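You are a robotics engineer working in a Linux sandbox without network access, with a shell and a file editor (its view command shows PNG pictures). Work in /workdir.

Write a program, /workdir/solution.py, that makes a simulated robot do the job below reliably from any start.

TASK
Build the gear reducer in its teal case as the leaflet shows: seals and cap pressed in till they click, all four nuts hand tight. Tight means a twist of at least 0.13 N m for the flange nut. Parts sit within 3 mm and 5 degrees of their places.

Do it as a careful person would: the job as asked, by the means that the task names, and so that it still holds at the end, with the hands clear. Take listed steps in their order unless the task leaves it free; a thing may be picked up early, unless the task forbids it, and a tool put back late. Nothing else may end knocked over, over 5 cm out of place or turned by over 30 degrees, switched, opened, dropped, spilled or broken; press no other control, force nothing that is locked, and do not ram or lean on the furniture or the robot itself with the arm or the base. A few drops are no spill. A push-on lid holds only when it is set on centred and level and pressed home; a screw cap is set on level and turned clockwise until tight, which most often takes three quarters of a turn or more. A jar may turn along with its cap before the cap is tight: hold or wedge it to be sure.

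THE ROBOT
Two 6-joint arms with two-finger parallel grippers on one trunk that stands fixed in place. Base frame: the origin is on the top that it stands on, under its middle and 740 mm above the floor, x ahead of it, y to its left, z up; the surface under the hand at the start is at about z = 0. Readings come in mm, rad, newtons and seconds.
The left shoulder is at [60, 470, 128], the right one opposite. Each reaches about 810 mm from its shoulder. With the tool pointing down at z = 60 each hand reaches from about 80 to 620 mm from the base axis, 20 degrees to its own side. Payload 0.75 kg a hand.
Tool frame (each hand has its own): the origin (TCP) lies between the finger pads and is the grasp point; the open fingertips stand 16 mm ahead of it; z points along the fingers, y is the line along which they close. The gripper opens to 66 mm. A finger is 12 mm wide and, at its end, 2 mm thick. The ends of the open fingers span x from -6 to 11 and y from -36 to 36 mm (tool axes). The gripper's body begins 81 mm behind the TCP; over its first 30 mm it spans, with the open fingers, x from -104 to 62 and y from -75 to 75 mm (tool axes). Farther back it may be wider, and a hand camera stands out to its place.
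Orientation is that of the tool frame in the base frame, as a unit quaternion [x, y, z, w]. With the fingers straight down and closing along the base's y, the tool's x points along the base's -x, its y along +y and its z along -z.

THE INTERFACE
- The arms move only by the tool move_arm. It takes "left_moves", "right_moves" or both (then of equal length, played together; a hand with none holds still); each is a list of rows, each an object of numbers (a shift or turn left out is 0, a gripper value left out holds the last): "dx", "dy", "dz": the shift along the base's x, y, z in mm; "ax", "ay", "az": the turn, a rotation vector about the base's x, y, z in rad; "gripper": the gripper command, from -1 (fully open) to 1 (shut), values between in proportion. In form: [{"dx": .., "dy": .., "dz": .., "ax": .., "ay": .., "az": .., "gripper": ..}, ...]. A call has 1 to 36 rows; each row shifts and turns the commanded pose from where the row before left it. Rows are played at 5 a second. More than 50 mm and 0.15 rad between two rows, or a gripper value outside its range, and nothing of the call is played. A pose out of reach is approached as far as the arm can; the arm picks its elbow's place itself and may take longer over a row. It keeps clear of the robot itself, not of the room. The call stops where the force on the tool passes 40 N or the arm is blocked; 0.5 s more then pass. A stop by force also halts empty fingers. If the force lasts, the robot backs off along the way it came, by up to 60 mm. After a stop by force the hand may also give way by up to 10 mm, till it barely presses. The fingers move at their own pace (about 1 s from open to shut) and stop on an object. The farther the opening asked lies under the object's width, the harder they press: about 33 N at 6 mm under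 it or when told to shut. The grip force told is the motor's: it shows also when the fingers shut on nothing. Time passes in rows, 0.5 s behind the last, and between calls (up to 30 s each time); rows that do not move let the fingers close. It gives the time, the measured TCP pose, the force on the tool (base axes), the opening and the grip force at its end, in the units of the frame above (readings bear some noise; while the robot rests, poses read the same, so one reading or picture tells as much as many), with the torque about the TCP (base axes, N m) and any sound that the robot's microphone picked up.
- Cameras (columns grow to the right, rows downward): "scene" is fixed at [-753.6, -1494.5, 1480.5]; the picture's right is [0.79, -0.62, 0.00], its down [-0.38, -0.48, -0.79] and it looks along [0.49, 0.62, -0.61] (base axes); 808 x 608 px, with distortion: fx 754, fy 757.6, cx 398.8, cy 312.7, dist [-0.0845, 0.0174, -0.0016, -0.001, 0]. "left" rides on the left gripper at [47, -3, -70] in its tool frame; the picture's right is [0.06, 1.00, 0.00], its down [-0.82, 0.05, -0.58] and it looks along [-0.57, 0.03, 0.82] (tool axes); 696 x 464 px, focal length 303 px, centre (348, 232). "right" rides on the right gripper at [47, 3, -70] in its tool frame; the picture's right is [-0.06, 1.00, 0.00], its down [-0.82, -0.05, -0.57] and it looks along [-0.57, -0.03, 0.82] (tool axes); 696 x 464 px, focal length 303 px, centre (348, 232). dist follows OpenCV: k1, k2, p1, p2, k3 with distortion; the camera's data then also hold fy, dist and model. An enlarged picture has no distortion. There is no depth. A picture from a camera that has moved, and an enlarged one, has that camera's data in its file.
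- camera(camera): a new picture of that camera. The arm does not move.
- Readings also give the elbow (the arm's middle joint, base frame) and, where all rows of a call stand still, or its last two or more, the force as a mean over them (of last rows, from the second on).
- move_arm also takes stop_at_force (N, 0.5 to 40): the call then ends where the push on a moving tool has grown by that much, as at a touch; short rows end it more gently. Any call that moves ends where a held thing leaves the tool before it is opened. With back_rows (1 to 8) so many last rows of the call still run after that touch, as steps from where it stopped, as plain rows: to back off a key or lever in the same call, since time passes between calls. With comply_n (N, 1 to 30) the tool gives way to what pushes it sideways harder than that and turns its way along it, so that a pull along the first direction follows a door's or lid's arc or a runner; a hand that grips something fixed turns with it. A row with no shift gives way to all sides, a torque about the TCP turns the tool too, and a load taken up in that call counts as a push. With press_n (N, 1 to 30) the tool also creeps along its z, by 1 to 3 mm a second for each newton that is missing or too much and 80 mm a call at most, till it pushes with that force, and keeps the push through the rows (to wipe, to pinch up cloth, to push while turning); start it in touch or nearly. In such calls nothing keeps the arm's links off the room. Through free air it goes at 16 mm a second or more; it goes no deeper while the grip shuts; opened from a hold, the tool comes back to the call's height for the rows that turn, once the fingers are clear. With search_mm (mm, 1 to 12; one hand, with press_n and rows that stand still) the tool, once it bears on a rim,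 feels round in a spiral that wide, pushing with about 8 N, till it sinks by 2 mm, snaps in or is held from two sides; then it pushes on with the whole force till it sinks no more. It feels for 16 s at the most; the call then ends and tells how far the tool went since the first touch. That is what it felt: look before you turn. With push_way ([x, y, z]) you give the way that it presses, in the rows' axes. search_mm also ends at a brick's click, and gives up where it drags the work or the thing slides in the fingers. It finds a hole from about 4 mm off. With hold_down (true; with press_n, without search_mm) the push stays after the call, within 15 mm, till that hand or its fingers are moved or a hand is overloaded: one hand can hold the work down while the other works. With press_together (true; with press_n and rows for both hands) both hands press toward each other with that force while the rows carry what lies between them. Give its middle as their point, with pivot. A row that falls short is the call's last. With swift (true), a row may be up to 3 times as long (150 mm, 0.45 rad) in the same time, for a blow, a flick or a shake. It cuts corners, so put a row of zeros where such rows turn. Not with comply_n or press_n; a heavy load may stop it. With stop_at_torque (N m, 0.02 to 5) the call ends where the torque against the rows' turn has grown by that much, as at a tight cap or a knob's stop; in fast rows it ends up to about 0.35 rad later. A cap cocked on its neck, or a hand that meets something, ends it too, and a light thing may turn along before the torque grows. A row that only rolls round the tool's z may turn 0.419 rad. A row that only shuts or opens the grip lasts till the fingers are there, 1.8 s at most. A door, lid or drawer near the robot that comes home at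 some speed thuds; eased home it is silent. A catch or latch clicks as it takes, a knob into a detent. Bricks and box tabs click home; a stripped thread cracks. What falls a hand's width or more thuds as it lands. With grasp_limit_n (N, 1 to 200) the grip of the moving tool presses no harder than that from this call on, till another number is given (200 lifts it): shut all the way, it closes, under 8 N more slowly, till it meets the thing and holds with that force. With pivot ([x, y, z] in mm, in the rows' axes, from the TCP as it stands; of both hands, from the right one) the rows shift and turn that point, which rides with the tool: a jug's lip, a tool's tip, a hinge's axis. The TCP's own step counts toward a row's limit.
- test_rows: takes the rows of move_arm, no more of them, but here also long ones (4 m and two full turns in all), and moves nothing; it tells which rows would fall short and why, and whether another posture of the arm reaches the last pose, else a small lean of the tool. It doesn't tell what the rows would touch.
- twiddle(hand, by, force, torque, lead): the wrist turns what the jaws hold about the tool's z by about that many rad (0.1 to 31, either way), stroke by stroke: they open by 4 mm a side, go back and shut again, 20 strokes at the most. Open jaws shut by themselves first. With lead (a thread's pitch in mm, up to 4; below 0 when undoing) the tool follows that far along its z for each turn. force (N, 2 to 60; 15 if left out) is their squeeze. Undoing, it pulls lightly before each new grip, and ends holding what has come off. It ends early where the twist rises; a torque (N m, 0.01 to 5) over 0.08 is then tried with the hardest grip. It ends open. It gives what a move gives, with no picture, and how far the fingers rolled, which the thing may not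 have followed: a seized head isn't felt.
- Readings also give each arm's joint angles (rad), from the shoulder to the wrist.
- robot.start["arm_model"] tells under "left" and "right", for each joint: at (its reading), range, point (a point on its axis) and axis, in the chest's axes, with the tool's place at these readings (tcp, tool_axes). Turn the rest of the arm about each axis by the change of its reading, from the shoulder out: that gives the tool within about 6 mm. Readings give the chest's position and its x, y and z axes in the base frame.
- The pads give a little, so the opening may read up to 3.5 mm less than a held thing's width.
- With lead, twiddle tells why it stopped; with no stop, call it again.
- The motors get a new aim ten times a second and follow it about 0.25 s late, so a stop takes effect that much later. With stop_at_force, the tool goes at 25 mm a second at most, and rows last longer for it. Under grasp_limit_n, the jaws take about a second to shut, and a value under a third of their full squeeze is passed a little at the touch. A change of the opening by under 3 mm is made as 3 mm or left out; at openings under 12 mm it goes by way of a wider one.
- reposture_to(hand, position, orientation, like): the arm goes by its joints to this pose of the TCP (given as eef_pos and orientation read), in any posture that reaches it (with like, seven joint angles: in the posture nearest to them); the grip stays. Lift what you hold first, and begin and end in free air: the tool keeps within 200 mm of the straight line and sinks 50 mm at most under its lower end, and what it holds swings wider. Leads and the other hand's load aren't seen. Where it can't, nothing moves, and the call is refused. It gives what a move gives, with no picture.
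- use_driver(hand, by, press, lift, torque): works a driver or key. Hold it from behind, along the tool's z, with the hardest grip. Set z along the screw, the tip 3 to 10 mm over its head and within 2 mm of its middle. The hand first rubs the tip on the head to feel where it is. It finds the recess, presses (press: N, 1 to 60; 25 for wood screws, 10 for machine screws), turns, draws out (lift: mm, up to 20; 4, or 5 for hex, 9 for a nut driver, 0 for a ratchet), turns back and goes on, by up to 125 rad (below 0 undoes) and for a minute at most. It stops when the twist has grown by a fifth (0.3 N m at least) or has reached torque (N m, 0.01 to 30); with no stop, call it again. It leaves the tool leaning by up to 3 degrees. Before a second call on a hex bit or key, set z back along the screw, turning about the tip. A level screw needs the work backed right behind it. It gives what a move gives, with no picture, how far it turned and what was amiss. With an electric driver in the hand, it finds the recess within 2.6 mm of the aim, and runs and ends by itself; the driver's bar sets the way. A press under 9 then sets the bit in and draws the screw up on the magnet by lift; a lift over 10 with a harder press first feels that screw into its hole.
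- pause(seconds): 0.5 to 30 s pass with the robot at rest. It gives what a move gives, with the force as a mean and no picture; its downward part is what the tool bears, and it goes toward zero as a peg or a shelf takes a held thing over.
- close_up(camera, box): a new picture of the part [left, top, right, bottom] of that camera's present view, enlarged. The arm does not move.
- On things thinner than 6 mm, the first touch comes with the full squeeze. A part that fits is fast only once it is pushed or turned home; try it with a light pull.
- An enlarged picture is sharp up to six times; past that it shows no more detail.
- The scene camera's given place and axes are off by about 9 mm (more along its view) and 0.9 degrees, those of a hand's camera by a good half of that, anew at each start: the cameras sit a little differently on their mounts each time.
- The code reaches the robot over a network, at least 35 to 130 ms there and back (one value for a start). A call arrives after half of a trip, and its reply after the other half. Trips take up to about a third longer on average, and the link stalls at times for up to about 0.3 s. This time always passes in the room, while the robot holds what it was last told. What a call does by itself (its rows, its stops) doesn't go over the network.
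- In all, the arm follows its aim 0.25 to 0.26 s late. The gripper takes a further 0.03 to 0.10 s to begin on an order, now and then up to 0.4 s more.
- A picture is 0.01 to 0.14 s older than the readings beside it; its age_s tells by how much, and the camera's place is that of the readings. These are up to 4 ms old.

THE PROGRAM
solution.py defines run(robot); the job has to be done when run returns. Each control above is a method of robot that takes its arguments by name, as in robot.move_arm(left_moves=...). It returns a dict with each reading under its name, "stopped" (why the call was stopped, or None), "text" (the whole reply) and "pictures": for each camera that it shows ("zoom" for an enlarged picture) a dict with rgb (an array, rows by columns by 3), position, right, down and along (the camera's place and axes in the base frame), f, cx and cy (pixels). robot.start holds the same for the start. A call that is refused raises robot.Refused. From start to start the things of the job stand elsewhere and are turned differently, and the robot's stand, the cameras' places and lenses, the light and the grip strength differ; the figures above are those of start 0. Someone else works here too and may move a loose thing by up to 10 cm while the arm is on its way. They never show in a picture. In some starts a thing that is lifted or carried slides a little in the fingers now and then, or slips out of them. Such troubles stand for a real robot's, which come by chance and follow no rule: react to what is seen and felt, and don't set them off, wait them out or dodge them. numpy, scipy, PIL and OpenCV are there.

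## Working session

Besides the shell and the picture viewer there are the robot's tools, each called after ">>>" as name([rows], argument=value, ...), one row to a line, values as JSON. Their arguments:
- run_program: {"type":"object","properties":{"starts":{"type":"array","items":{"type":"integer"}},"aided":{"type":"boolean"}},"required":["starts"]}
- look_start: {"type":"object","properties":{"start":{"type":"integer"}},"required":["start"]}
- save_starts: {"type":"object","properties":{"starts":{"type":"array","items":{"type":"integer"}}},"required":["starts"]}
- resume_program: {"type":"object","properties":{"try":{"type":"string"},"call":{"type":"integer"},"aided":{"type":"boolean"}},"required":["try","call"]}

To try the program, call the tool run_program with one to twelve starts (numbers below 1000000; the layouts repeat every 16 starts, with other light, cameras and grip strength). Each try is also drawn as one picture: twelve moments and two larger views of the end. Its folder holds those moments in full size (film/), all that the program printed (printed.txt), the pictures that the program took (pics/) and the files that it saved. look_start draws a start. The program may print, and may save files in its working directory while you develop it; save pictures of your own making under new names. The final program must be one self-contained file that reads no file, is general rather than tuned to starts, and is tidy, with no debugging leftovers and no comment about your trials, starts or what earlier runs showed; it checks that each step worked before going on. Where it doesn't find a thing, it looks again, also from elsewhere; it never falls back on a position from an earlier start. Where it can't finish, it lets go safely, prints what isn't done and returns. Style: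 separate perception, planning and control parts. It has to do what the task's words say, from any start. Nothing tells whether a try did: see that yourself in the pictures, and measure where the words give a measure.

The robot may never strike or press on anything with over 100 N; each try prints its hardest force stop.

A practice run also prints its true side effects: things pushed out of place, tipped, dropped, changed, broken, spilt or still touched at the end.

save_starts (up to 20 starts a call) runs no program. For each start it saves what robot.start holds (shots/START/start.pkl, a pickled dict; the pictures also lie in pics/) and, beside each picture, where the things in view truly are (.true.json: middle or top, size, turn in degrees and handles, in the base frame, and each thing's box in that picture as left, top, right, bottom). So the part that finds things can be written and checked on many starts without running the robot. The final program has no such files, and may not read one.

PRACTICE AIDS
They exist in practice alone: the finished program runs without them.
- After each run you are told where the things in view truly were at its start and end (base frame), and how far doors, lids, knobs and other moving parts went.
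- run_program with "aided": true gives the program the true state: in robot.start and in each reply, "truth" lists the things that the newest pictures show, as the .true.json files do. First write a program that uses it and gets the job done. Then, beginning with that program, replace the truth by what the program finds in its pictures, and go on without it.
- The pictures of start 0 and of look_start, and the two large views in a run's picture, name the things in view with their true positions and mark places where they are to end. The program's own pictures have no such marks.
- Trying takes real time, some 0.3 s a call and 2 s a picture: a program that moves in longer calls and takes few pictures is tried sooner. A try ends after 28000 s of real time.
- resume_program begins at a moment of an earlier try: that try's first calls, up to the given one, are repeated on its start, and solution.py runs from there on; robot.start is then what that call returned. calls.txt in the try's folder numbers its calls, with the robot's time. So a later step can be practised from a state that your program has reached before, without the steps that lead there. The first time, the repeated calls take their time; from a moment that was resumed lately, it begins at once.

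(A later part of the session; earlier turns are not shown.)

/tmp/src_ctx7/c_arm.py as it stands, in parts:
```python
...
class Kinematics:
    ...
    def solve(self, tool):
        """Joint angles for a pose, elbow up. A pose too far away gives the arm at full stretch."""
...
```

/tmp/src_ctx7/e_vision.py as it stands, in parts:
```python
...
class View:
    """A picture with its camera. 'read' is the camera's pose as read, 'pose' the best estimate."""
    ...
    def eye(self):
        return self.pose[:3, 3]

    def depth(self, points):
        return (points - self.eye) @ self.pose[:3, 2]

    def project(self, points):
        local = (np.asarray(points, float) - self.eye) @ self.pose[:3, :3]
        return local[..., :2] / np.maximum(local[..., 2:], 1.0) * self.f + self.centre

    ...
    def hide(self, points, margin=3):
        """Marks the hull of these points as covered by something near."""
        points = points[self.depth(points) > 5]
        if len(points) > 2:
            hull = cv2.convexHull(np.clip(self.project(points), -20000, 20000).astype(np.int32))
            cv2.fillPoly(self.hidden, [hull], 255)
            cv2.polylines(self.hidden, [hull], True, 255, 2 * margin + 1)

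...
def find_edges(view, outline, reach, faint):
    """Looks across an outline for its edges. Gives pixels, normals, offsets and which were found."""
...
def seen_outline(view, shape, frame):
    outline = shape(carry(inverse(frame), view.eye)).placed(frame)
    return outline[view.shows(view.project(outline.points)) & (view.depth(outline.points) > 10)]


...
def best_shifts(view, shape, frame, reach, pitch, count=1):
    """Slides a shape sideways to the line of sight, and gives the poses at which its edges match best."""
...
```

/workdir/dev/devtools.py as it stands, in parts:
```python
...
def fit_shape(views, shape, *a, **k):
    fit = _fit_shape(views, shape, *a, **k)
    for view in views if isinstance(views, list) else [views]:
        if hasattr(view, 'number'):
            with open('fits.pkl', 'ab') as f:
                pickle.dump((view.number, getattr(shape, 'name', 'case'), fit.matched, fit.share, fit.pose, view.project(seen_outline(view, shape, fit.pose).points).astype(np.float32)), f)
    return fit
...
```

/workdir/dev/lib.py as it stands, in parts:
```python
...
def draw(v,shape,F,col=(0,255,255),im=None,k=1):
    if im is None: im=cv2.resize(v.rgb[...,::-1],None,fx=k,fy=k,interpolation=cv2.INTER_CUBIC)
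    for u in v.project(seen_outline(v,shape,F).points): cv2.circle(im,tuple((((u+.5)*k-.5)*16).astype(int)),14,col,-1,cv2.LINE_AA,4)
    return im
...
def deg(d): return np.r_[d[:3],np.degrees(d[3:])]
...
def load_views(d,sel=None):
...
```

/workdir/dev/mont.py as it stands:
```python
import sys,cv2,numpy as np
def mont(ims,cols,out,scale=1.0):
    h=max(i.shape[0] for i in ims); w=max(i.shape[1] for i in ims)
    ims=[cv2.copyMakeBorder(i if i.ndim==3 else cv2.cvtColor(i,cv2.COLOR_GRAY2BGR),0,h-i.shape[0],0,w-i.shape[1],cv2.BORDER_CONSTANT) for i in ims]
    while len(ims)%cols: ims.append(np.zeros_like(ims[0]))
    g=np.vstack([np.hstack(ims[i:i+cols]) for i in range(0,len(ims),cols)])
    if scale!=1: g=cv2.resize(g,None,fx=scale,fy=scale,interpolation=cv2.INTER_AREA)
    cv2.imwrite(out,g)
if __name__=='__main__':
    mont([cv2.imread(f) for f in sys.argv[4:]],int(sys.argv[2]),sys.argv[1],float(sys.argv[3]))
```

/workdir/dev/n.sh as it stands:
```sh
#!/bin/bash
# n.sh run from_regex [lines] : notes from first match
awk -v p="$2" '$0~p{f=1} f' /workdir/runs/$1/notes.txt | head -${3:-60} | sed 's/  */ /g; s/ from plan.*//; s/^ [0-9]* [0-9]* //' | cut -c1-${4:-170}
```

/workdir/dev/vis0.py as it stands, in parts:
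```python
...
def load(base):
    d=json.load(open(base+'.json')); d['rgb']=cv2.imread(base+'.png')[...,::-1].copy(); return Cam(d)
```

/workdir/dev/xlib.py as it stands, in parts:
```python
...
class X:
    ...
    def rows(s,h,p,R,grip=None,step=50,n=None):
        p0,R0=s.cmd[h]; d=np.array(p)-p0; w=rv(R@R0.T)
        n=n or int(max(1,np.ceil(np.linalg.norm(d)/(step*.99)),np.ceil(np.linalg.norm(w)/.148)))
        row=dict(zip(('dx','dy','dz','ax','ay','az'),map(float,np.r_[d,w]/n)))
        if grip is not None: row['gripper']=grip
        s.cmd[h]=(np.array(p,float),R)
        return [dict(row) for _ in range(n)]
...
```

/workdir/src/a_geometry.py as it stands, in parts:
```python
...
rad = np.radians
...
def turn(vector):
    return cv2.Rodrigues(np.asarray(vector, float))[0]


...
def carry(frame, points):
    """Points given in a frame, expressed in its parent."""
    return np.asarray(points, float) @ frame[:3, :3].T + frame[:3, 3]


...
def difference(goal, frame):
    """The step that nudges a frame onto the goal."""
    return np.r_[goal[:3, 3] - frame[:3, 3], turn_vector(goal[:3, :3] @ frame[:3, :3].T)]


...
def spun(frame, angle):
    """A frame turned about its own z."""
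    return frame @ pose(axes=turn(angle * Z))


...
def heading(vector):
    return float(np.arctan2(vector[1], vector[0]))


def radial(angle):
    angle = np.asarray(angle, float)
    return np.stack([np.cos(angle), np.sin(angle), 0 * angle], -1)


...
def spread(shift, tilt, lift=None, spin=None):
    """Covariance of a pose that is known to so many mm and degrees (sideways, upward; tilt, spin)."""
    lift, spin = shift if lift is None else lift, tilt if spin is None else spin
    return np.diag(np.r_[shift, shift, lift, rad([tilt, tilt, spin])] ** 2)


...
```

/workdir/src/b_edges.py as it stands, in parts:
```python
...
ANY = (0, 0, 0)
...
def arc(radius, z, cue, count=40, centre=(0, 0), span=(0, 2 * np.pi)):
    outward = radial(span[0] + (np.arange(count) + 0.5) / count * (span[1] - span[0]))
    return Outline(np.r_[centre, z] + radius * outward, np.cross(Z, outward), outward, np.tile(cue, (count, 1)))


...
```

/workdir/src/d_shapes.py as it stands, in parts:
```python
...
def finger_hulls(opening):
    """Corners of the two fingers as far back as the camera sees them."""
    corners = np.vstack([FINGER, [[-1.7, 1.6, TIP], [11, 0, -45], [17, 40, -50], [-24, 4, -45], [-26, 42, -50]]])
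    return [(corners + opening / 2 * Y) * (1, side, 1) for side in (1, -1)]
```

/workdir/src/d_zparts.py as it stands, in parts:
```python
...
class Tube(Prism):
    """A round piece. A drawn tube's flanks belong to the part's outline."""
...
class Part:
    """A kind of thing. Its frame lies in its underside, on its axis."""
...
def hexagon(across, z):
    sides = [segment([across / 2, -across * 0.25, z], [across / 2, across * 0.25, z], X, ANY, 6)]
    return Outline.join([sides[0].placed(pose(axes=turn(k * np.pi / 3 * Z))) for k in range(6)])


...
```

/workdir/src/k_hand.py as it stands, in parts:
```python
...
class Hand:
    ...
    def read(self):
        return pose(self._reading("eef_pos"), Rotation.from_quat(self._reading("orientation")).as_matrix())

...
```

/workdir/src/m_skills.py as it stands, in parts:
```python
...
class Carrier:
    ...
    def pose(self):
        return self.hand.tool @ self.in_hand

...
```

```bash
cd /workdir; dev/n.sh 043_start22 'CHECKPOINT nut 1' 150 190 | grep -v twist | head -70
```

```text
1502 1109 c816 p281 CHECKPOINT nut 1 816
1505 1109 c816 p281 PLAN nut [119.55 79.13 -0.03] right 0.0 [ 0. 0. 90. 60.] 33 True
1509 1116 c819 p282 sight nut 0.53 [-0.71 -0.15 0.67 0.01 0.01 4.94]
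1511 1118 c822 p283 sight nut 0.49 [-0.53 0.02 0.83 0.02 -0.01 -1.11]
1513 1123 c825 p283 STALLED [ 0.39 2.91 4.23 0.74 -0.17 -0.28]
1514 1125 c828 p284 sight nut 0.42 [ 0.43 -0.57 0.25 -0.01 -0. 24.04]
1514 1125 c828 p284 TROUBLE Missing('the nut is not where it was')
1544 1158 c868 p310 STOCK [('nut', [239.0, 62.0, -0.0], [0.98, 0.8]), ('nut', [312.0, 174.0, -0.0], [0.98, 0.88]), ('nut', [172.0, 76.0, 0.0], [0.97, 0.77]), ('nut', [119.0, 79.0, -0.0], [0.
1547 1158 c868 p310 PLAN nut [118.9 78.57 -0.06] right 0.0 [ 0. 0. 90. 60.] 33 True
1553 1171 c872 p311 sight nut 0.63 [ 0.35 0.4 1.18 -0.01 -0. -7.88]
1554 1171 c872 p311 PLAN nut [119.25 78.97 1.12] right 0.0 [ 0. 0. 90. 60.] 33 True
1557 1176 c875 p312 sight nut 0.64 [-0.48 -0.35 0.65 0.02 0. -0.08]
1558 1178 c878 p313 sight nut 0.55 [-0.48 -0.1 0.8 -0. 0.02 12.94]
1561 1182 c881 p313 at grasp [-0.15 0.1 -1.41 0.31 -0.15 0.23]
1561 1183 c882 p313 gripped 16.0 17
1563 1185 c884 p314 in hand 0.59 32 [ 0.41 -0.12 -0.11 -0.11 -0.57 -0.95] [ 0.45 -0.12 -1.74 -0.09 -0.32 -0.72]
1566 1188 c886 p315 in hand 0.7 39 [ 1.4 -0.1 -1.88 -0.2 4.87 4.26] [ 1.84 -0.22 -3.62 -0.31 4.55 3.55]
1567 1188 c887 p316 case seen 0.76 434 [ 0.21 -0.25 -0.43 0.01 -0.04 0.07]
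1568 1190 c888 p316 go 33.5 [0. 0.] [ 0.1 -1.01 35.61 -0.1 -0.28 0.03] [ 1.4 2.7 -0.6]
1569 1190 c889 p317 in hand 0.59 32 [ 0.16 -0.03 -0.36 0.02 -0.11 -2.19] [ 2. -0.25 -3.99 -0.21 4.44 1.36]
1570 1190 c890 p318 case seen 0.66 289 [-0.12 0.03 -0.72 0.07 -0.05 0.15]
1571 1192 c891 p318 go 26.5 [0. 0.] [-1.15 0.5 28.07 1.01 -0.28 0.03] [ 2.1 3.4 -0.3]
1572 1193 c892 p318 go 21.5 [0. 0.] [ 0.92 -0.71 21.41 0.03 -0.19 0.02] [-2.2 -5.1 -1.5]
1573 1195 c893 p318 go 14.0 [0. 0.] [ 1.99 1.2 18.95 0.89 -0.75 0.01] [ 1.8 -1.2 15.3]
1574 1197 c894 p318 go 21.5 [0. 0.] [-0.74 0.56 19.52 0.33 -0.01 -0.14] [-1.9 -4. -1. ]
1575 1197 c895 p319 in hand 0.62 33 [ 1.02 -0.21 -1.07 0.08 5.58 0.11] [ 3.02 -0.46 -5.06 -0.06 10.02 1.48]
1576 1199 c896 p319 go 14.0 [0. 0.] [-0.49 0.71 20.23 0.56 -0.31 0.27] [0.7 2. 6. ]
1577 1200 c897 p319 go 21.5 [0. 0.] [-0.06 0.8 27.32 0.29 -0.07 0.29] [-2.2 -1.2 -2.3]
1578 1202 c898 p319 go 14.0 [0. 0.] [ 0.97 0.3 20.18 1.34 -0.91 -0.1 ] [-0.2 1.1 7.5]
1579 1204 c899 p319 go 21.5 [0.5 0. ] [ 1.04 -1.43 25.24 0.61 -0.53 -0.25] [-1.6 -3. -1.6]
1580 1204 c900 p320 in hand 0.74 40 [ 0.04 -0.04 -0.01 -0.03 0.05 -0.98] [ 3.06 -0.5 -5.06 -0.01 10.07 0.5 ]
1581 1206 c901 p320 go 14.0 [0.5 0. ] [ 0.33 1.74 19.43 0.7 -0.21 0.08] [-2.2 -6.9 12.9]
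1583 1207 c902 p320 go 21.5 [-0.44 0.41] [ 0.49 1.88 19.77 -0.41 0.62 -0.06] [-0.7 -3.2 5.5]
1584 1209 c903 p320 go 14.0 [-0.44 0.41] [ 0.71 2.32 19.48 -0.23 0.07 0.01] [-0.6 -1.2 18.8]
1585 1210 c904 p320 go 21.5 [ 0.06 -0.7 ] [ 0.65 1.01 19.28 -0.27 -0.09 0.06] [1.9 3.9 4. ]
1586 1210 c905 p321 in hand 0.71 37 [ 0.45 0.31 -0.84 0.03 0.35 -0.21] [ 3.51 -0.19 -5.9 0.04 10.42 0.29]
1587 1212 c906 p321 go 14.0 [ 0.06 -0.7 ] [-0.01 0.4 20.06 0.06 -0.26 0.26] [1.3 4.1 8.3]
1588 1213 c907 p321 go 21.5 [0.49 0.63] [-0.75 -0.75 24.25 -0.31 0.22 -0.03] [-0.1 -1. -1.4]
1590 1215 c908 p321 go 14.0 [0.49 0.63] [ 0.47 2.29 20.19 0.94 -0.43 0.33] [0.7 0.8 9.6]
1591 1217 c909 p321 go 21.5 [-0.89 -0.16] [-1.5 -0.82 21.85 -0.13 -0.07 -0.14] [-0.7 -1.7 -1.4]
1591 1217 c910 p322 in hand 0.69 37 [-0.04 -0.19 -0. -0.16 0.09 -0.57] [ 3.46 -0.39 -5.91 -0.07 10.51 -0.29]
1593 1219 c911 p322 go 14.0 [-0.89 -0.16] [-0.25 1.2 20.1 0.67 -0.56 0.49] [ 0.3 1.2 11.1]
1594 1220 c912 p322 go 21.5 [ 0.84 -0.54] [ 1.16 -0.67 24.28 0.17 -0.29 0.09] [-2.2 -2.5 -1.6]
1595 1222 c913 p322 go 14.0 [ 0.84 -0.54] [ 1.77 0.17 20.44 1.41 -0.92 0.23] [ 0.5 0.6 10.8]
1596 1224 c914 p322 go 21.5 [-0.29 1.06] [-0.57 0.91 26.31 0.94 -0.53 0.26] [-1. -4. -0.9]
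1597 1224 c915 p323 in hand 0.7 37 [-0.03 0.25 0.15 0.04 0.02 0.56] [ 3.43 -0.14 -5.75 -0.08 10.53 0.27]
1599 1226 c916 p323 go 14.0 [-0.29 1.06] [-0.02 2.83 20.16 0.91 0.02 -0.02] [-2.6 -4. 19.4]
1600 1227 c917 p323 go 21.5 [-0.55 -1.07] [ 0.32 2.7 20.13 0.38 0.24 0.08] [-0.5 3.3 5.9]
1602 1229 c918 p323 go 14.0 [-0.55 -1.07] [ 0.5 1.75 20.04 0.57 -0.57 0.18] [ 0.9 5.6 12.7]
1603 1230 c919 p323 go 21.5 [1.22 0.45] [ 2.26 -2.24 23.62 -0.37 -0.04 -0.12] [-2.1 -2.8 -0.7]
1604 1230 c920 p324 in hand 0.7 37 [ 0.12 -0.17 0.04 -0.03 0.05 -0.15] [ 3.55 -0.3 -5.71 -0.1 10.59 0.12]
1605 1232 c921 p324 go 14.0 [1.22 0.45] [ 2.77 0.16 20.2 0.86 -0.85 -0.09] [-0.5 -1. 13.5]
1607 1234 c922 p324 go 21.5 [-1.29 0.53] [-0.51 -1.47 21.65 -0.18 -0.38 -0.09] [-1.9 -3.2 -0.6]
1608 1236 c923 p324 go 14.0 [-1.29 0.53] [-1.79 0.68 20.11 1. -0.67 0.24] [-2.4 -5.2 16.5]
1609 1237 c924 p324 go 21.5 [ 0.64 -1.36] [-1.01 -1.61 20.58 0.18 0.33 0.07] [-3.2 -3.7 -0.4]
1610 1237 c925 p325 in hand 0.7 38 [-0.88 -0.02 1.64 -0.01 1.01 -0.21] [ 2.67 -0.33 -4.07 -0.09 11.6 -0.09]
1612 1239 c926 p325 go 14.0 [ 0.64 -1.36] [ 2.51 0.01 18.56 -0.29 -0.12 -0.03] [-1.7 0. 15. ]
1613 1240 c927 p325 go 21.5 [0.48 1.53] [ 0.42 1.27 21.13 -0.56 0.12 0.14] [-2. -3.9 -1.6]
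1615 1242 c928 p325 go 14.0 [0.48 1.53] [ 1.35 3.08 18.59 0.34 -0.29 -0.06] [ 0.3 -0.9 14.3]
1616 1243 c929 p325 go 21.5 [-1.47 -0.85] [ 0.6 2.01 18.67 0.04 -0.18 -0.22] [4.1 4.3 7.1]
1617 1243 c930 p326 in hand 0.71 39 [-0.4 0.24 0.18 0.08 0.32 0.29] [ 2.27 -0.09 -3.89 -0.04 11.92 0.2 ]
1618 1245 c931 p326 go 14.0 [-1.47 -0.85] [-0. 1.93 18.4 -0.04 0.17 0.01] [3.4 5.2 9.6]
1619 1246 c932 p326 go 21.5 [ 1.76 -0.39] [-0.06 -1.37 21.45 -0.89 0.75 -0.03] [-2.7 -2.4 -1.2]
1621 1248 c933 p326 go 14.0 [ 1.76 -0.39] [ 1.6 0.86 18.63 0.15 -0.02 0.42] [-0.8 -0.8 11.7]
1622 1250 c934 p326 go 21.5 [-1.09 1.55] [-1.09 0.1 22.26 -0.65 0.47 0.38] [-1.5 -3.5 -1.4]
1623 1250 c935 p327 in hand 0.7 38 [ 0.15 0.14 -0.03 0.05 -0.04 0.15] [ 2.43 0.05 -3.92 -0.01 11.89 0.36]
1625 1251 c936 p327 go 14.0 [-1.09 1.55] [ 0.55 2.55 18.62 0.32 -0.46 -0.12] [ 0.5 -0.4 11.6]
1627 1253 c938 p328 in hand 0.7 39 [ 0.08 0.06 -0.06 0.05 0.36 0.05] [ 2.5 0.11 -3.98 0.03 12.25 0.41]
1628 1254 c940 p329 in hand 0.71 39 [ 0.19 -0.36 -0.11 -0.09 0.09 -0.13] [ 2.69 -0.25 -4.09 -0.04 12.34 0.27]
1629 1254 c941 p330 case seen 0.7 433 [ 0.16 -0.45 -0.44 -0.15 -0.1 0.01]
```

```bash
cd /workdir; rm -f pics/a.png; python dev/show.py 043_start22 283,284,313,314,315,319 3 0.9 raw
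```

```text
6
```

View /workdir/pics/a.png

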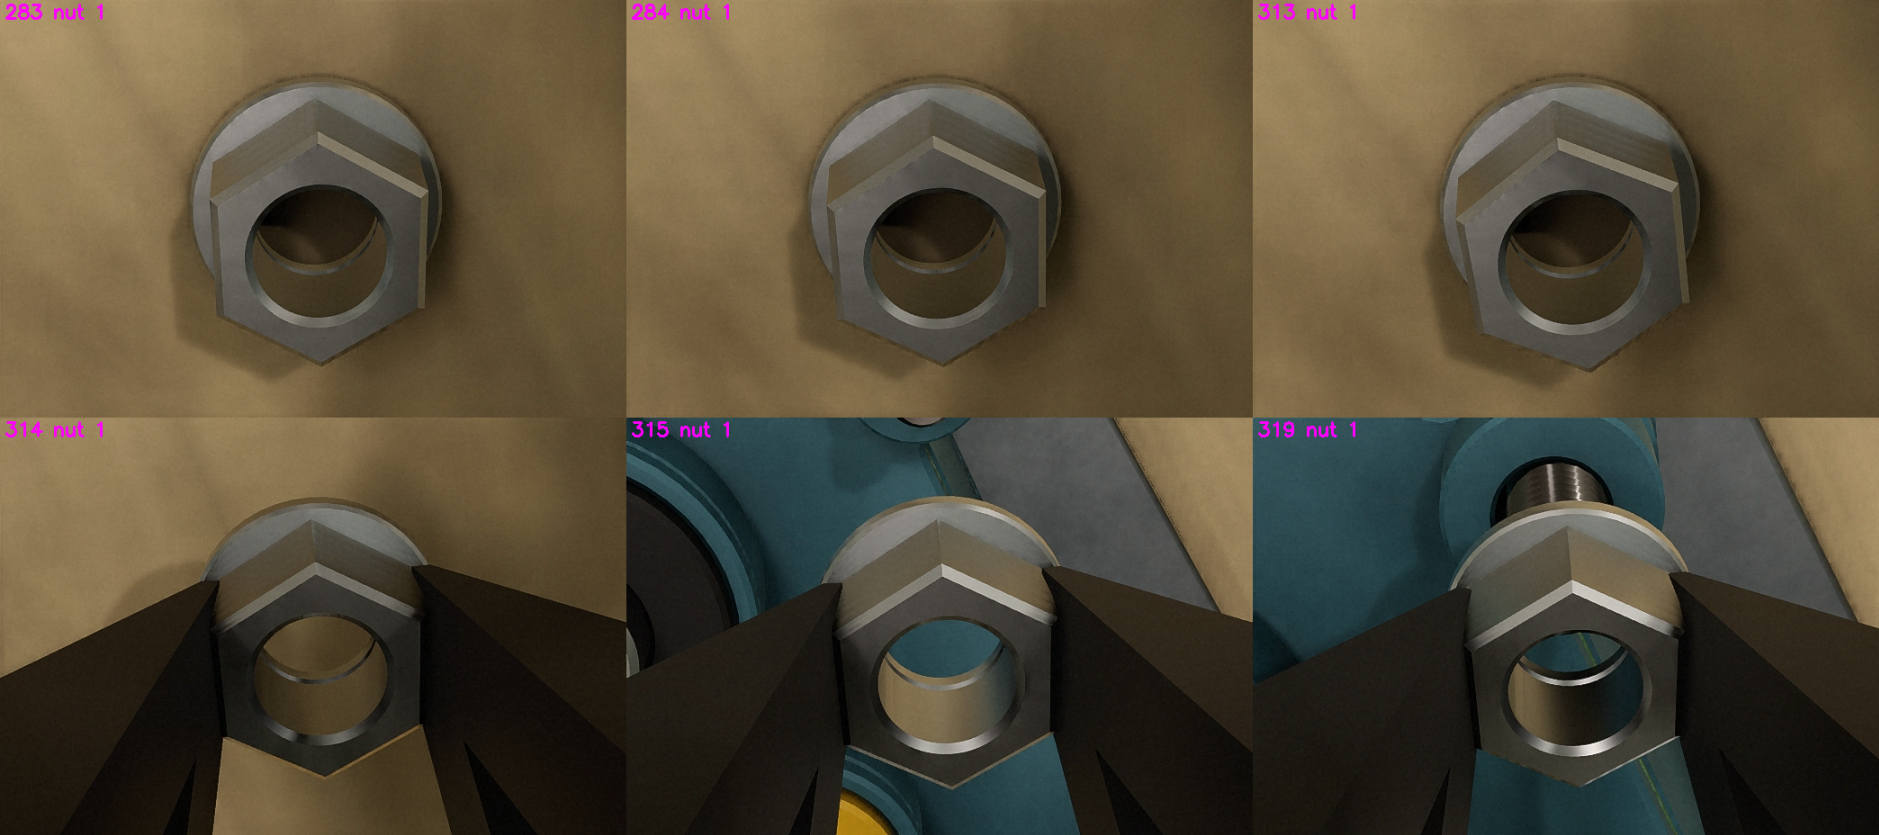

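```bash
cd /workdir; cat > dev/t_nut.py <<'E'
exec(open('/workdir/dev/lib.py').read())
def nut_views(runs):
    out=[]
    for d in runs:
        F={}
        with open(f'/workdir/runs/{d}/fits.pkl','rb') as f:
            while True:
                try: e=pickle.load(f)
                except EOFError: break
                F.setdefault(e[0],[]).append(e)
        txt=open(f'/workdir/runs/{d}/notes.txt').read().split('\n')
        kinds={}
        import re
        for l in txt:
            m=re.search(r' p(\d+) (sight nut|in hand|INSPECT nut)',l)
            if m: kinds[int(m.group(1))]=m.group(2)
        for v in load_views(d,lambda e:e['tag'].startswith('nut') and e['n'] in kinds):
            n=v.e['n']; best=max(F[n],key=lambda e:e[2])
            out.append((d,n,kinds[n],v,best[4],best[3]))
    return out
if __name__=='__main__':
    import collections,os
    V=nut_views([d for d in sorted(os.listdir('/workdir/runs')) if d.startswith(('043','039'))])
    print(collections.Counter((d,k) for d,n,k,*_ in V))
    for x in V: x[3].cues=None
    pickle.dump([(d,n,k,v.e,P,s) for d,n,k,v,P,s in V],open('/workdir/dev/nutviews.pkl','wb'))
E
python dev/t_nut.py
```

```text
Counter({('043_start16', 'in hand'): 34, ('043_start22', 'in hand'): 29, ('043_start16', 'sight nut'): 24, ('043_start19', 'in hand'): 23, ('043_start29', 'in hand'): 22, ('043_start18', 'in hand'): 21, ('043_start29', 'sight nut'): 17, ('043_start18', 'sight nut'): 16, ('043_start19', 'sight nut'): 16, ('043_start22', 'sight nut'): 16, ('043_start16', 'INSPECT nut'): 14, ('043_start18', 'INSPECT nut'): 10, ('043_start19', 'INSPECT nut'): 10, ('043_start29', 'INSPECT nut'): 10, ('043_start22', 'INSPECT nut'): 8})
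```

```bash
cd /workdir; cat > dev/t_nut2.py <<'E'
exec(open('/workdir/dev/lib.py').read())
def mk(e):
    R=e['read']; v=View(dict(rgb=cv2.imdecode(e['jpg'],1),f=e['f'],cx=e['centre'][0],cy=e['centre'][1],position=R[:3,3],right=R[:3,0],down=R[:3,1],along=R[:3,2]),e['side'],e['tool_read'],e['opening'])
    v.pose,v.tool,v.e=e['pose'],e['tool'],e
    for c in finger_hulls(v.opening): v.hide(carry(v.tool,c),int(v.f/60))
    return v
D=pickle.load(open('/workdir/dev/nutviews.pkl','rb'))
class Hexagon(Tube):
    def across(self, points):
        flats = (points @ radial(np.arange(6) * np.pi / 3).T).max(-1) - self.outer
        return np.maximum(flats, self.inner - np.hypot(points[..., 0], points[..., 1]))
G=dict(top=['h',7.9,12],out=['h',8.5,11.4],foot=['h',8.5,2.5],bo=['r',5.9,12],bi=['r',5.3,11.4],ft=['r',10.0,2.5],fc=['r',10.5,2.0],ff=['r',10.5,.5],bb=['r',5.3,.6],bc=['r',5.9,0])
def piece(g):
    k,r,z=g
    return hexagon(2*r,z) if k=='h' else arc(r,z,ANY,30)
def model(G,names=None):
    return Part('nut',[Tube(5.3,10.5,0,2.5),Hexagon(5.3,8.5,2.5,12,drawn=False)],[piece(G[n]) for n in names or G],fold=6)
if __name__=='__main__':
    ims=[]
    for d,n,k,e,P,s in D:
        if d=='043_start22' and n in (283,313,314,315) or d=='043_start18' and k!='INSPECT nut' and n%23==0:
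            v=mk(e); M=model(G)
            f=fit_shape(v,M,P,spread(2,2 if k=='in hand' else .3,2,5),[.8,.6,.4,.3,.25,.2])
            print(d,n,k,s,f.share,deg(difference(f.pose,P)))
            ims.append(draw(v,M,f.pose,(0,255,255),k=2)[60:860,300:1100])
    mont(ims[:6],3,'/workdir/pics/a.png',.8)
E
rm -f pics/a.png; python dev/t_nut2.py
```

```text
043_start18 345 in hand 0.7413793103448276 0.9395973154362416 [ 0.17 -0.07 -0.52  0.1  -0.61 -4.49]
043_start22 283 sight nut 0.49473684210526314 0.8823529411764706 [ 0.31 -0.04  0.43  0.04  0.04 -0.13]
043_start22 313 sight nut 0.5531914893617021 0.8669527896995708 [ 0.34  0.23 -0.67  0.07  0.04 -7.24]
043_start22 314 in hand 0.5925925925925926 0.9150326797385621 [ 0.07  0.57 -0.65 -0.09  0.72 -0.15]
043_start22 315 in hand 0.6964285714285714 0.8322147651006712 [ 0.39  0.67 -0.94  1.95 -0.87  3.59]
```

View /workdir/pics/a.png

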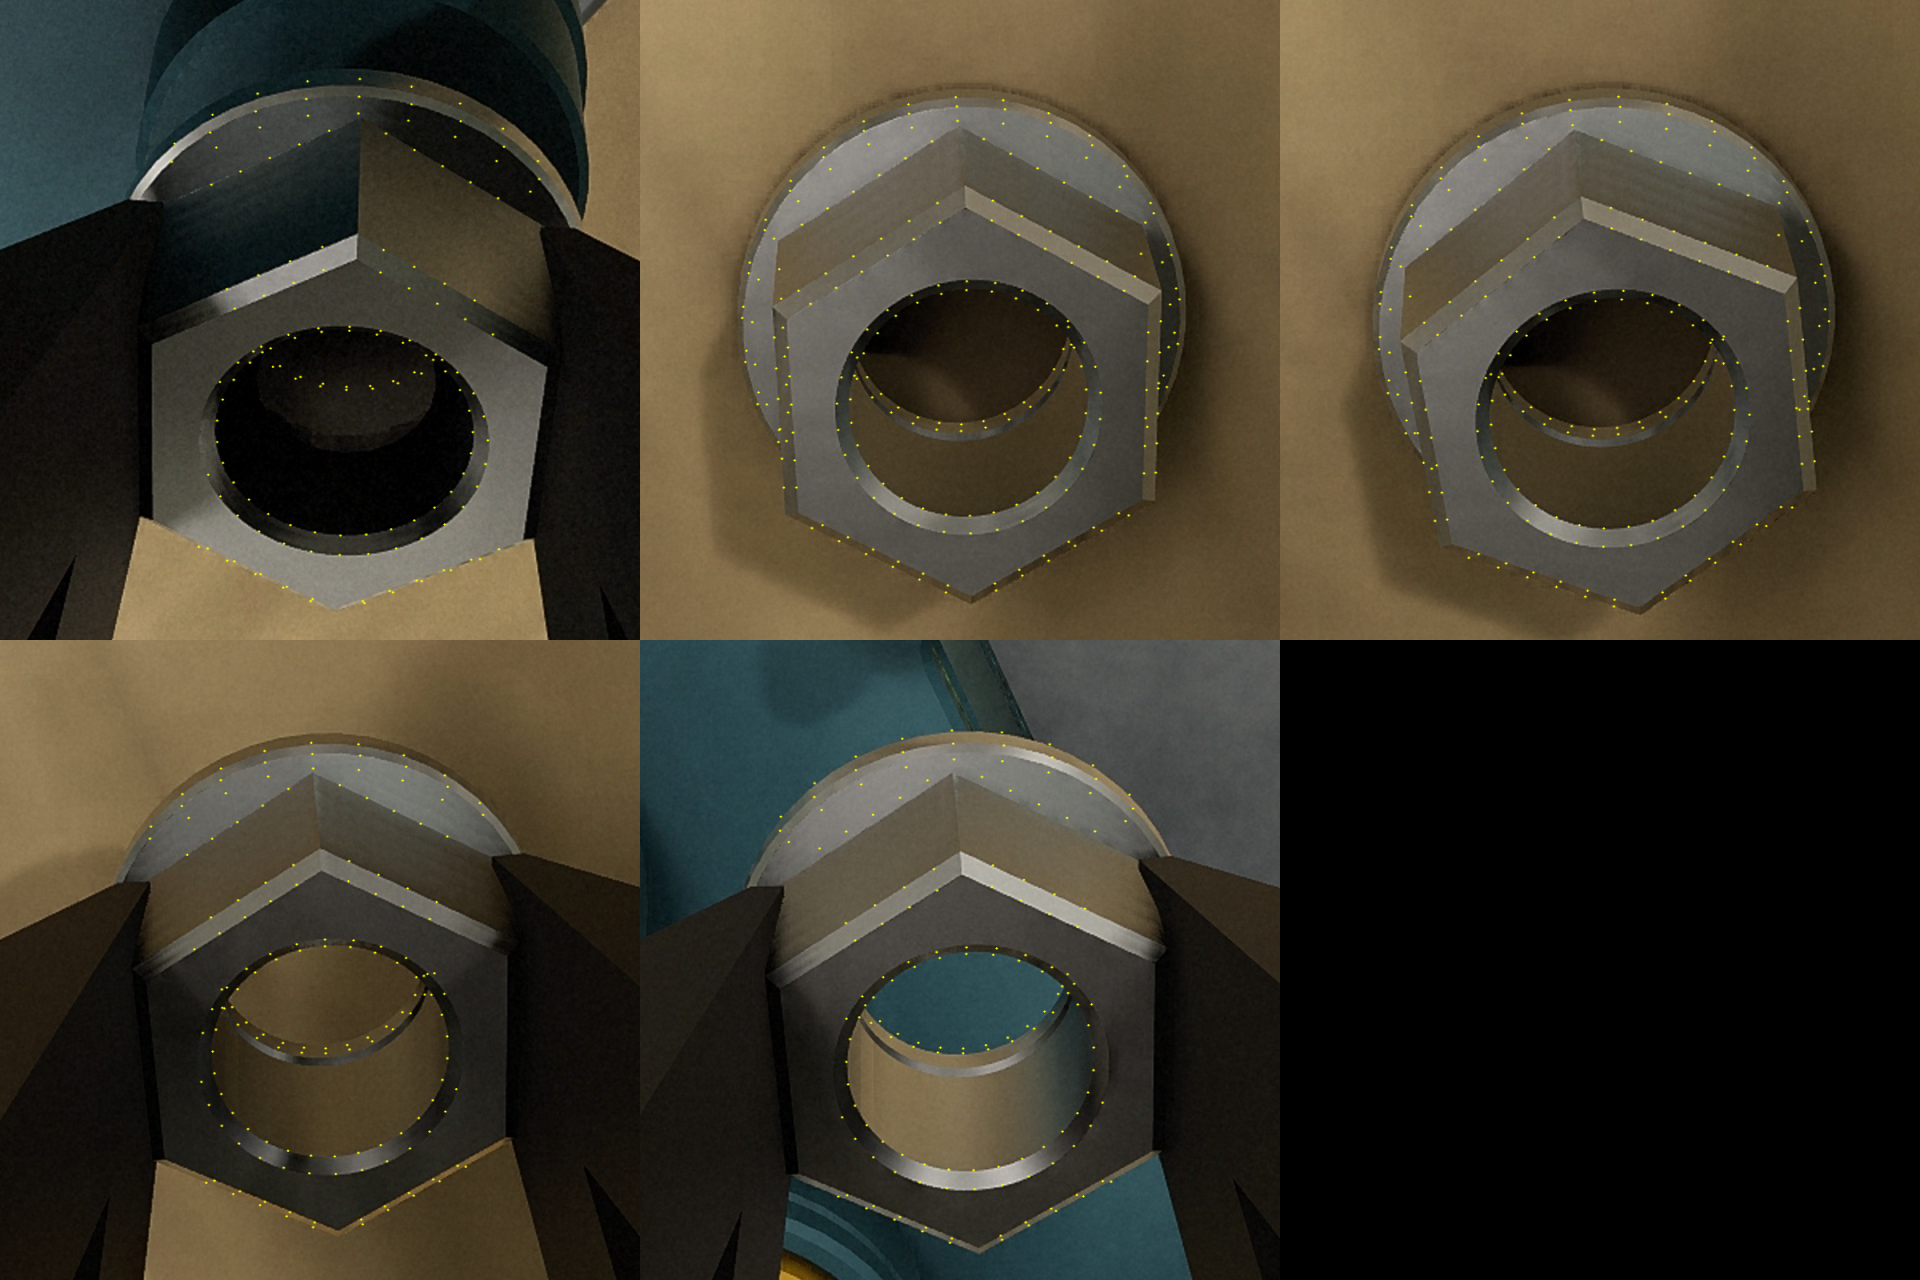

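```bash
cd /workdir; cat > dev/t_nut3.py <<'E'
__name__='x'
exec(open('/workdir/dev/t_nut2.py').read())
G.update(ft=['r',10.55,2.0],fc=['r',11.0,1.6],ff=['r',11.0,.4],foot=['h',8.5,2.0],bb=['r',5.3,.4],bi=['r',5.25,11.3],bo=['r',5.95,12]); del G['bc']
S=[[k,mk(e),P] for i,(d,n,k,e,P,s) in enumerate(D) if (k=='sight nut' and i%2==0 or k=='in hand' and i%4==0) and s>.5]
print(len(S))
for it in range(6):
    M=model(G); rows={n:[] for n in G}; sh=[]
    for x in S:
        k,v,P=x
        f=fit_shape(v,M,P,spread(2,2 if k=='in hand' else .1,3,5),[.8,.6,.4,.3,.25] if it==0 else [.3,.25,.25]); x[2]=f.pose; sh.append(f.share)
        if f.share<.65: continue
        for n in G:
            o=seen_outline(v,model(G,[n]),f.pose)
            if len(o)<4: continue
            sc=v.f/np.median(v.depth(o.points))
            px,nr,off,fd=find_edges(v,o,.3*sc,.08)
            a=((v.project(o.points+.1*o.across)-px)*nr).sum(1)*10; b=((v.project(o.points+.1*f.pose[:3,2])-px)*nr).sum(1)*10
            rows[n].append(np.c_[a,b,off][fd]/sc)
    for n in G:
        R=np.vstack(rows[n]); w=np.ones(len(R))
        for _ in range(5):
            A=R[:,:2]*w[:,None]; st=np.linalg.solve(A.T@R[:,:2]+np.diag([1e6*(n in('out','foot')),1e6*(n=='top')])+np.eye(2)*.3,A.T@R[:,2]); w=1/(1+((R[:,2]-R[:,:2]@st)/.08)**2)
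        G[n][1]+=st[0]; G[n][2]+=st[1]
        if it==5: print(n,np.round(G[n][1:],2),len(R),np.median(abs(R[:,2]-R[:,:2]@st)).round(3))
    print(it,np.mean(sh).round(3),np.min(sh).round(2),'table z',np.mean([x[2][2,3] for x in S if x[0]=='sight nut']).round(2),np.std([x[2][2,3] for x in S if x[0]=='sight nut']).round(2))
ims=[draw(v,M,P,(0,255,255),k=2)[60:860,300:1100] for k,v,P in S[3::12]]
mont(ims[:6],3,'/workdir/pics/a.png',.8)
E
rm -f pics/a.png; time python dev/t_nut3.py
```

```text
71
0 0.812 0.49 table z 28.32 43.14
1 0.855 0.52 table z 28.18 43.13
2 0.862 0.54 table z 28.19 43.17
3 0.863 0.53 table z 28.22 43.19
4 0.862 0.52 table z 28.25 43.19
top [ 7.92 12.  ] 1827 0.029
out [ 8.5  11.24] 1788 0.035
foot [8.5  2.46] 653 0.029
bo [ 5.93 11.97] 1757 0.029
bi [ 5.34 11.26] 1979 0.03
ft [10.54  2.03] 951 0.03
fc [10.75  1.36] 1007 0.054
ff [10.82  0.21] 809 0.048
bb [5.33 0.23] 471 0.022
5 0.862 0.52 table z 28.28 43.19
real	0m8.494s
user	0m8.266s
sys	0m0.397s
```

View /workdir/pics/a.png

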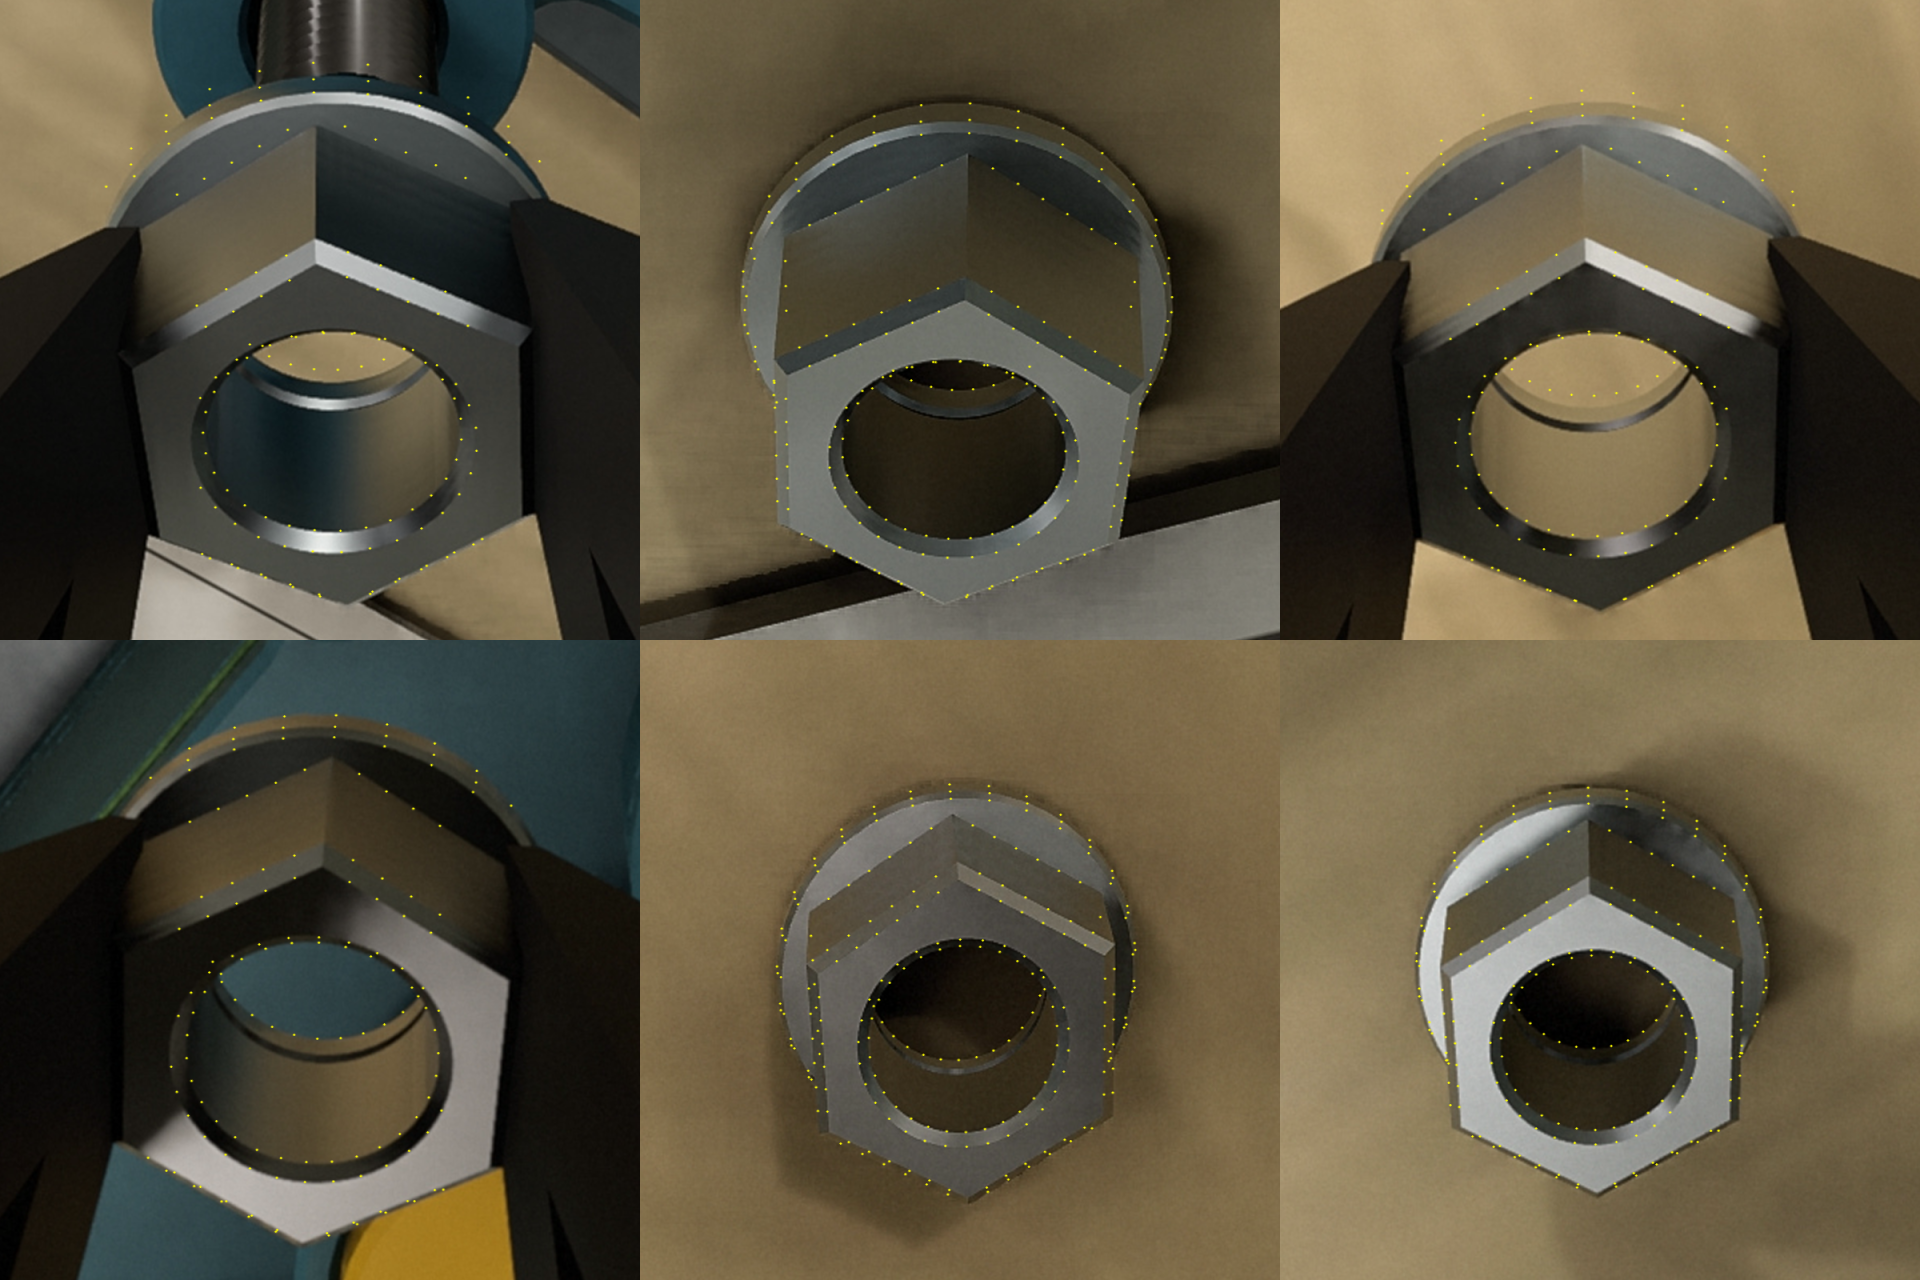

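```bash
cd /workdir; cat > dev/t_nut3.py <<'E'
__name__='x'
exec(open('/workdir/dev/t_nut2.py').read())
G.update(top=['h',7.85,12],out=['h',8.5,11.3],ft=['r',10.45,2.5],fc=['r',10.85,2.1],ff=['r',10.85,.4],foot=['h',8.5,2.5],bb=['r',5.3,.4],bi=['r',5.3,11.3],bo=['r',5.95,12]); del G['bc']
S=[[k,mk(e),P] for i,(d,n,k,e,P,s) in enumerate(D) if k=='sight nut' and P[2,3]<5]
print(len(S))
def robust(v,M,P):
    P=pose(P[:3,3]*(1,1,0),turn(heading(P[:3,0])*Z))
    fits=[]
    for F in best_shifts(v,M,P,1.5,.15,2):
        for a in (-8,0,8):
            fits.append(fit_shape(v,M,spun(F,rad(a)),spread(2,.1,2,5),[.6,.4,.3,.25,.25]))
    return max(fits,key=lambda f:f.matched)
for it in range(6):
    M=model(G); rows={n:[] for n in G}; sh=[]
    for x in S:
        k,v,P=x
        f=robust(v,M,P) if it in (0,3) else fit_shape(v,M,P,spread(2,.1,3,5),[.3,.25,.25]); x[2]=f.pose; sh.append(f.share)
        if f.share<.75: continue
        for n in G:
            o=seen_outline(v,model(G,[n]),f.pose)
            if len(o)<4: continue
            sc=v.f/np.median(v.depth(o.points))
            px,nr,off,fd=find_edges(v,o,.25*sc,.08)
            a=((v.project(o.points+.1*o.across)-px)*nr).sum(1)*10; b=((v.project(o.points+.1*f.pose[:3,2])-px)*nr).sum(1)*10
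            rows[n].append(np.c_[a,b,off][fd]/sc)
    for n in G:
        R=np.vstack(rows[n]); w=np.ones(len(R))
        for _ in range(5):
            A=R[:,:2]*w[:,None]; st=np.linalg.solve(A.T@R[:,:2]+np.diag([1e6*(n in('out','foot')),1e6*(n=='top')])+np.eye(2)*.3,A.T@R[:,2]); w=1/(1+((R[:,2]-R[:,:2]@st)/.08)**2)
        G[n][1]+=st[0]; G[n][2]+=st[1]
        if it==5: print(n,np.round(G[n][1:],2),len(R),np.median(abs(R[:,2]-R[:,:2]@st)).round(3))
    print(it,np.mean(sh).round(3),np.min(sh).round(2),'table z',np.mean([x[2][2,3] for x in S if x[0]=='sight nut']).round(2),np.std([x[2][2,3] for x in S if x[0]=='sight nut']).round(2))
ims=[draw(v,M,P,(0,255,255),k=2)[60:860,300:1100] for k,v,P in S[3::10]]
mont(ims[:6],3,'/workdir/pics/a.png',.7)
E
rm -f pics/a.png; time python dev/t_nut3.py
```

```text
59
0 0.864 0.0 table z 0.51 0.89
1 0.878 0.0 table z 0.45 0.95
2 0.884 0.0 table z 0.43 0.96
3 0.893 0.0 table z 0.39 0.92
4 0.89 0.0 table z 0.38 0.96
top [ 7.9 12. ] 1940 0.024
out [ 8.5  11.24] 1915 0.025
foot [8.5  2.63] 813 0.029
bo [ 5.93 12.  ] 1594 0.018
bi [ 5.33 11.28] 1703 0.019
ft [10.5   2.12] 1052 0.029
fc [10.72  1.43] 1150 0.05
ff [10.78  0.31] 947 0.039
bb [5.31 0.32] 649 0.019
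5 0.891 0.0 table z 0.37 0.96
real	0m16.910s
user	0m16.435s
sys	0m0.830s
```

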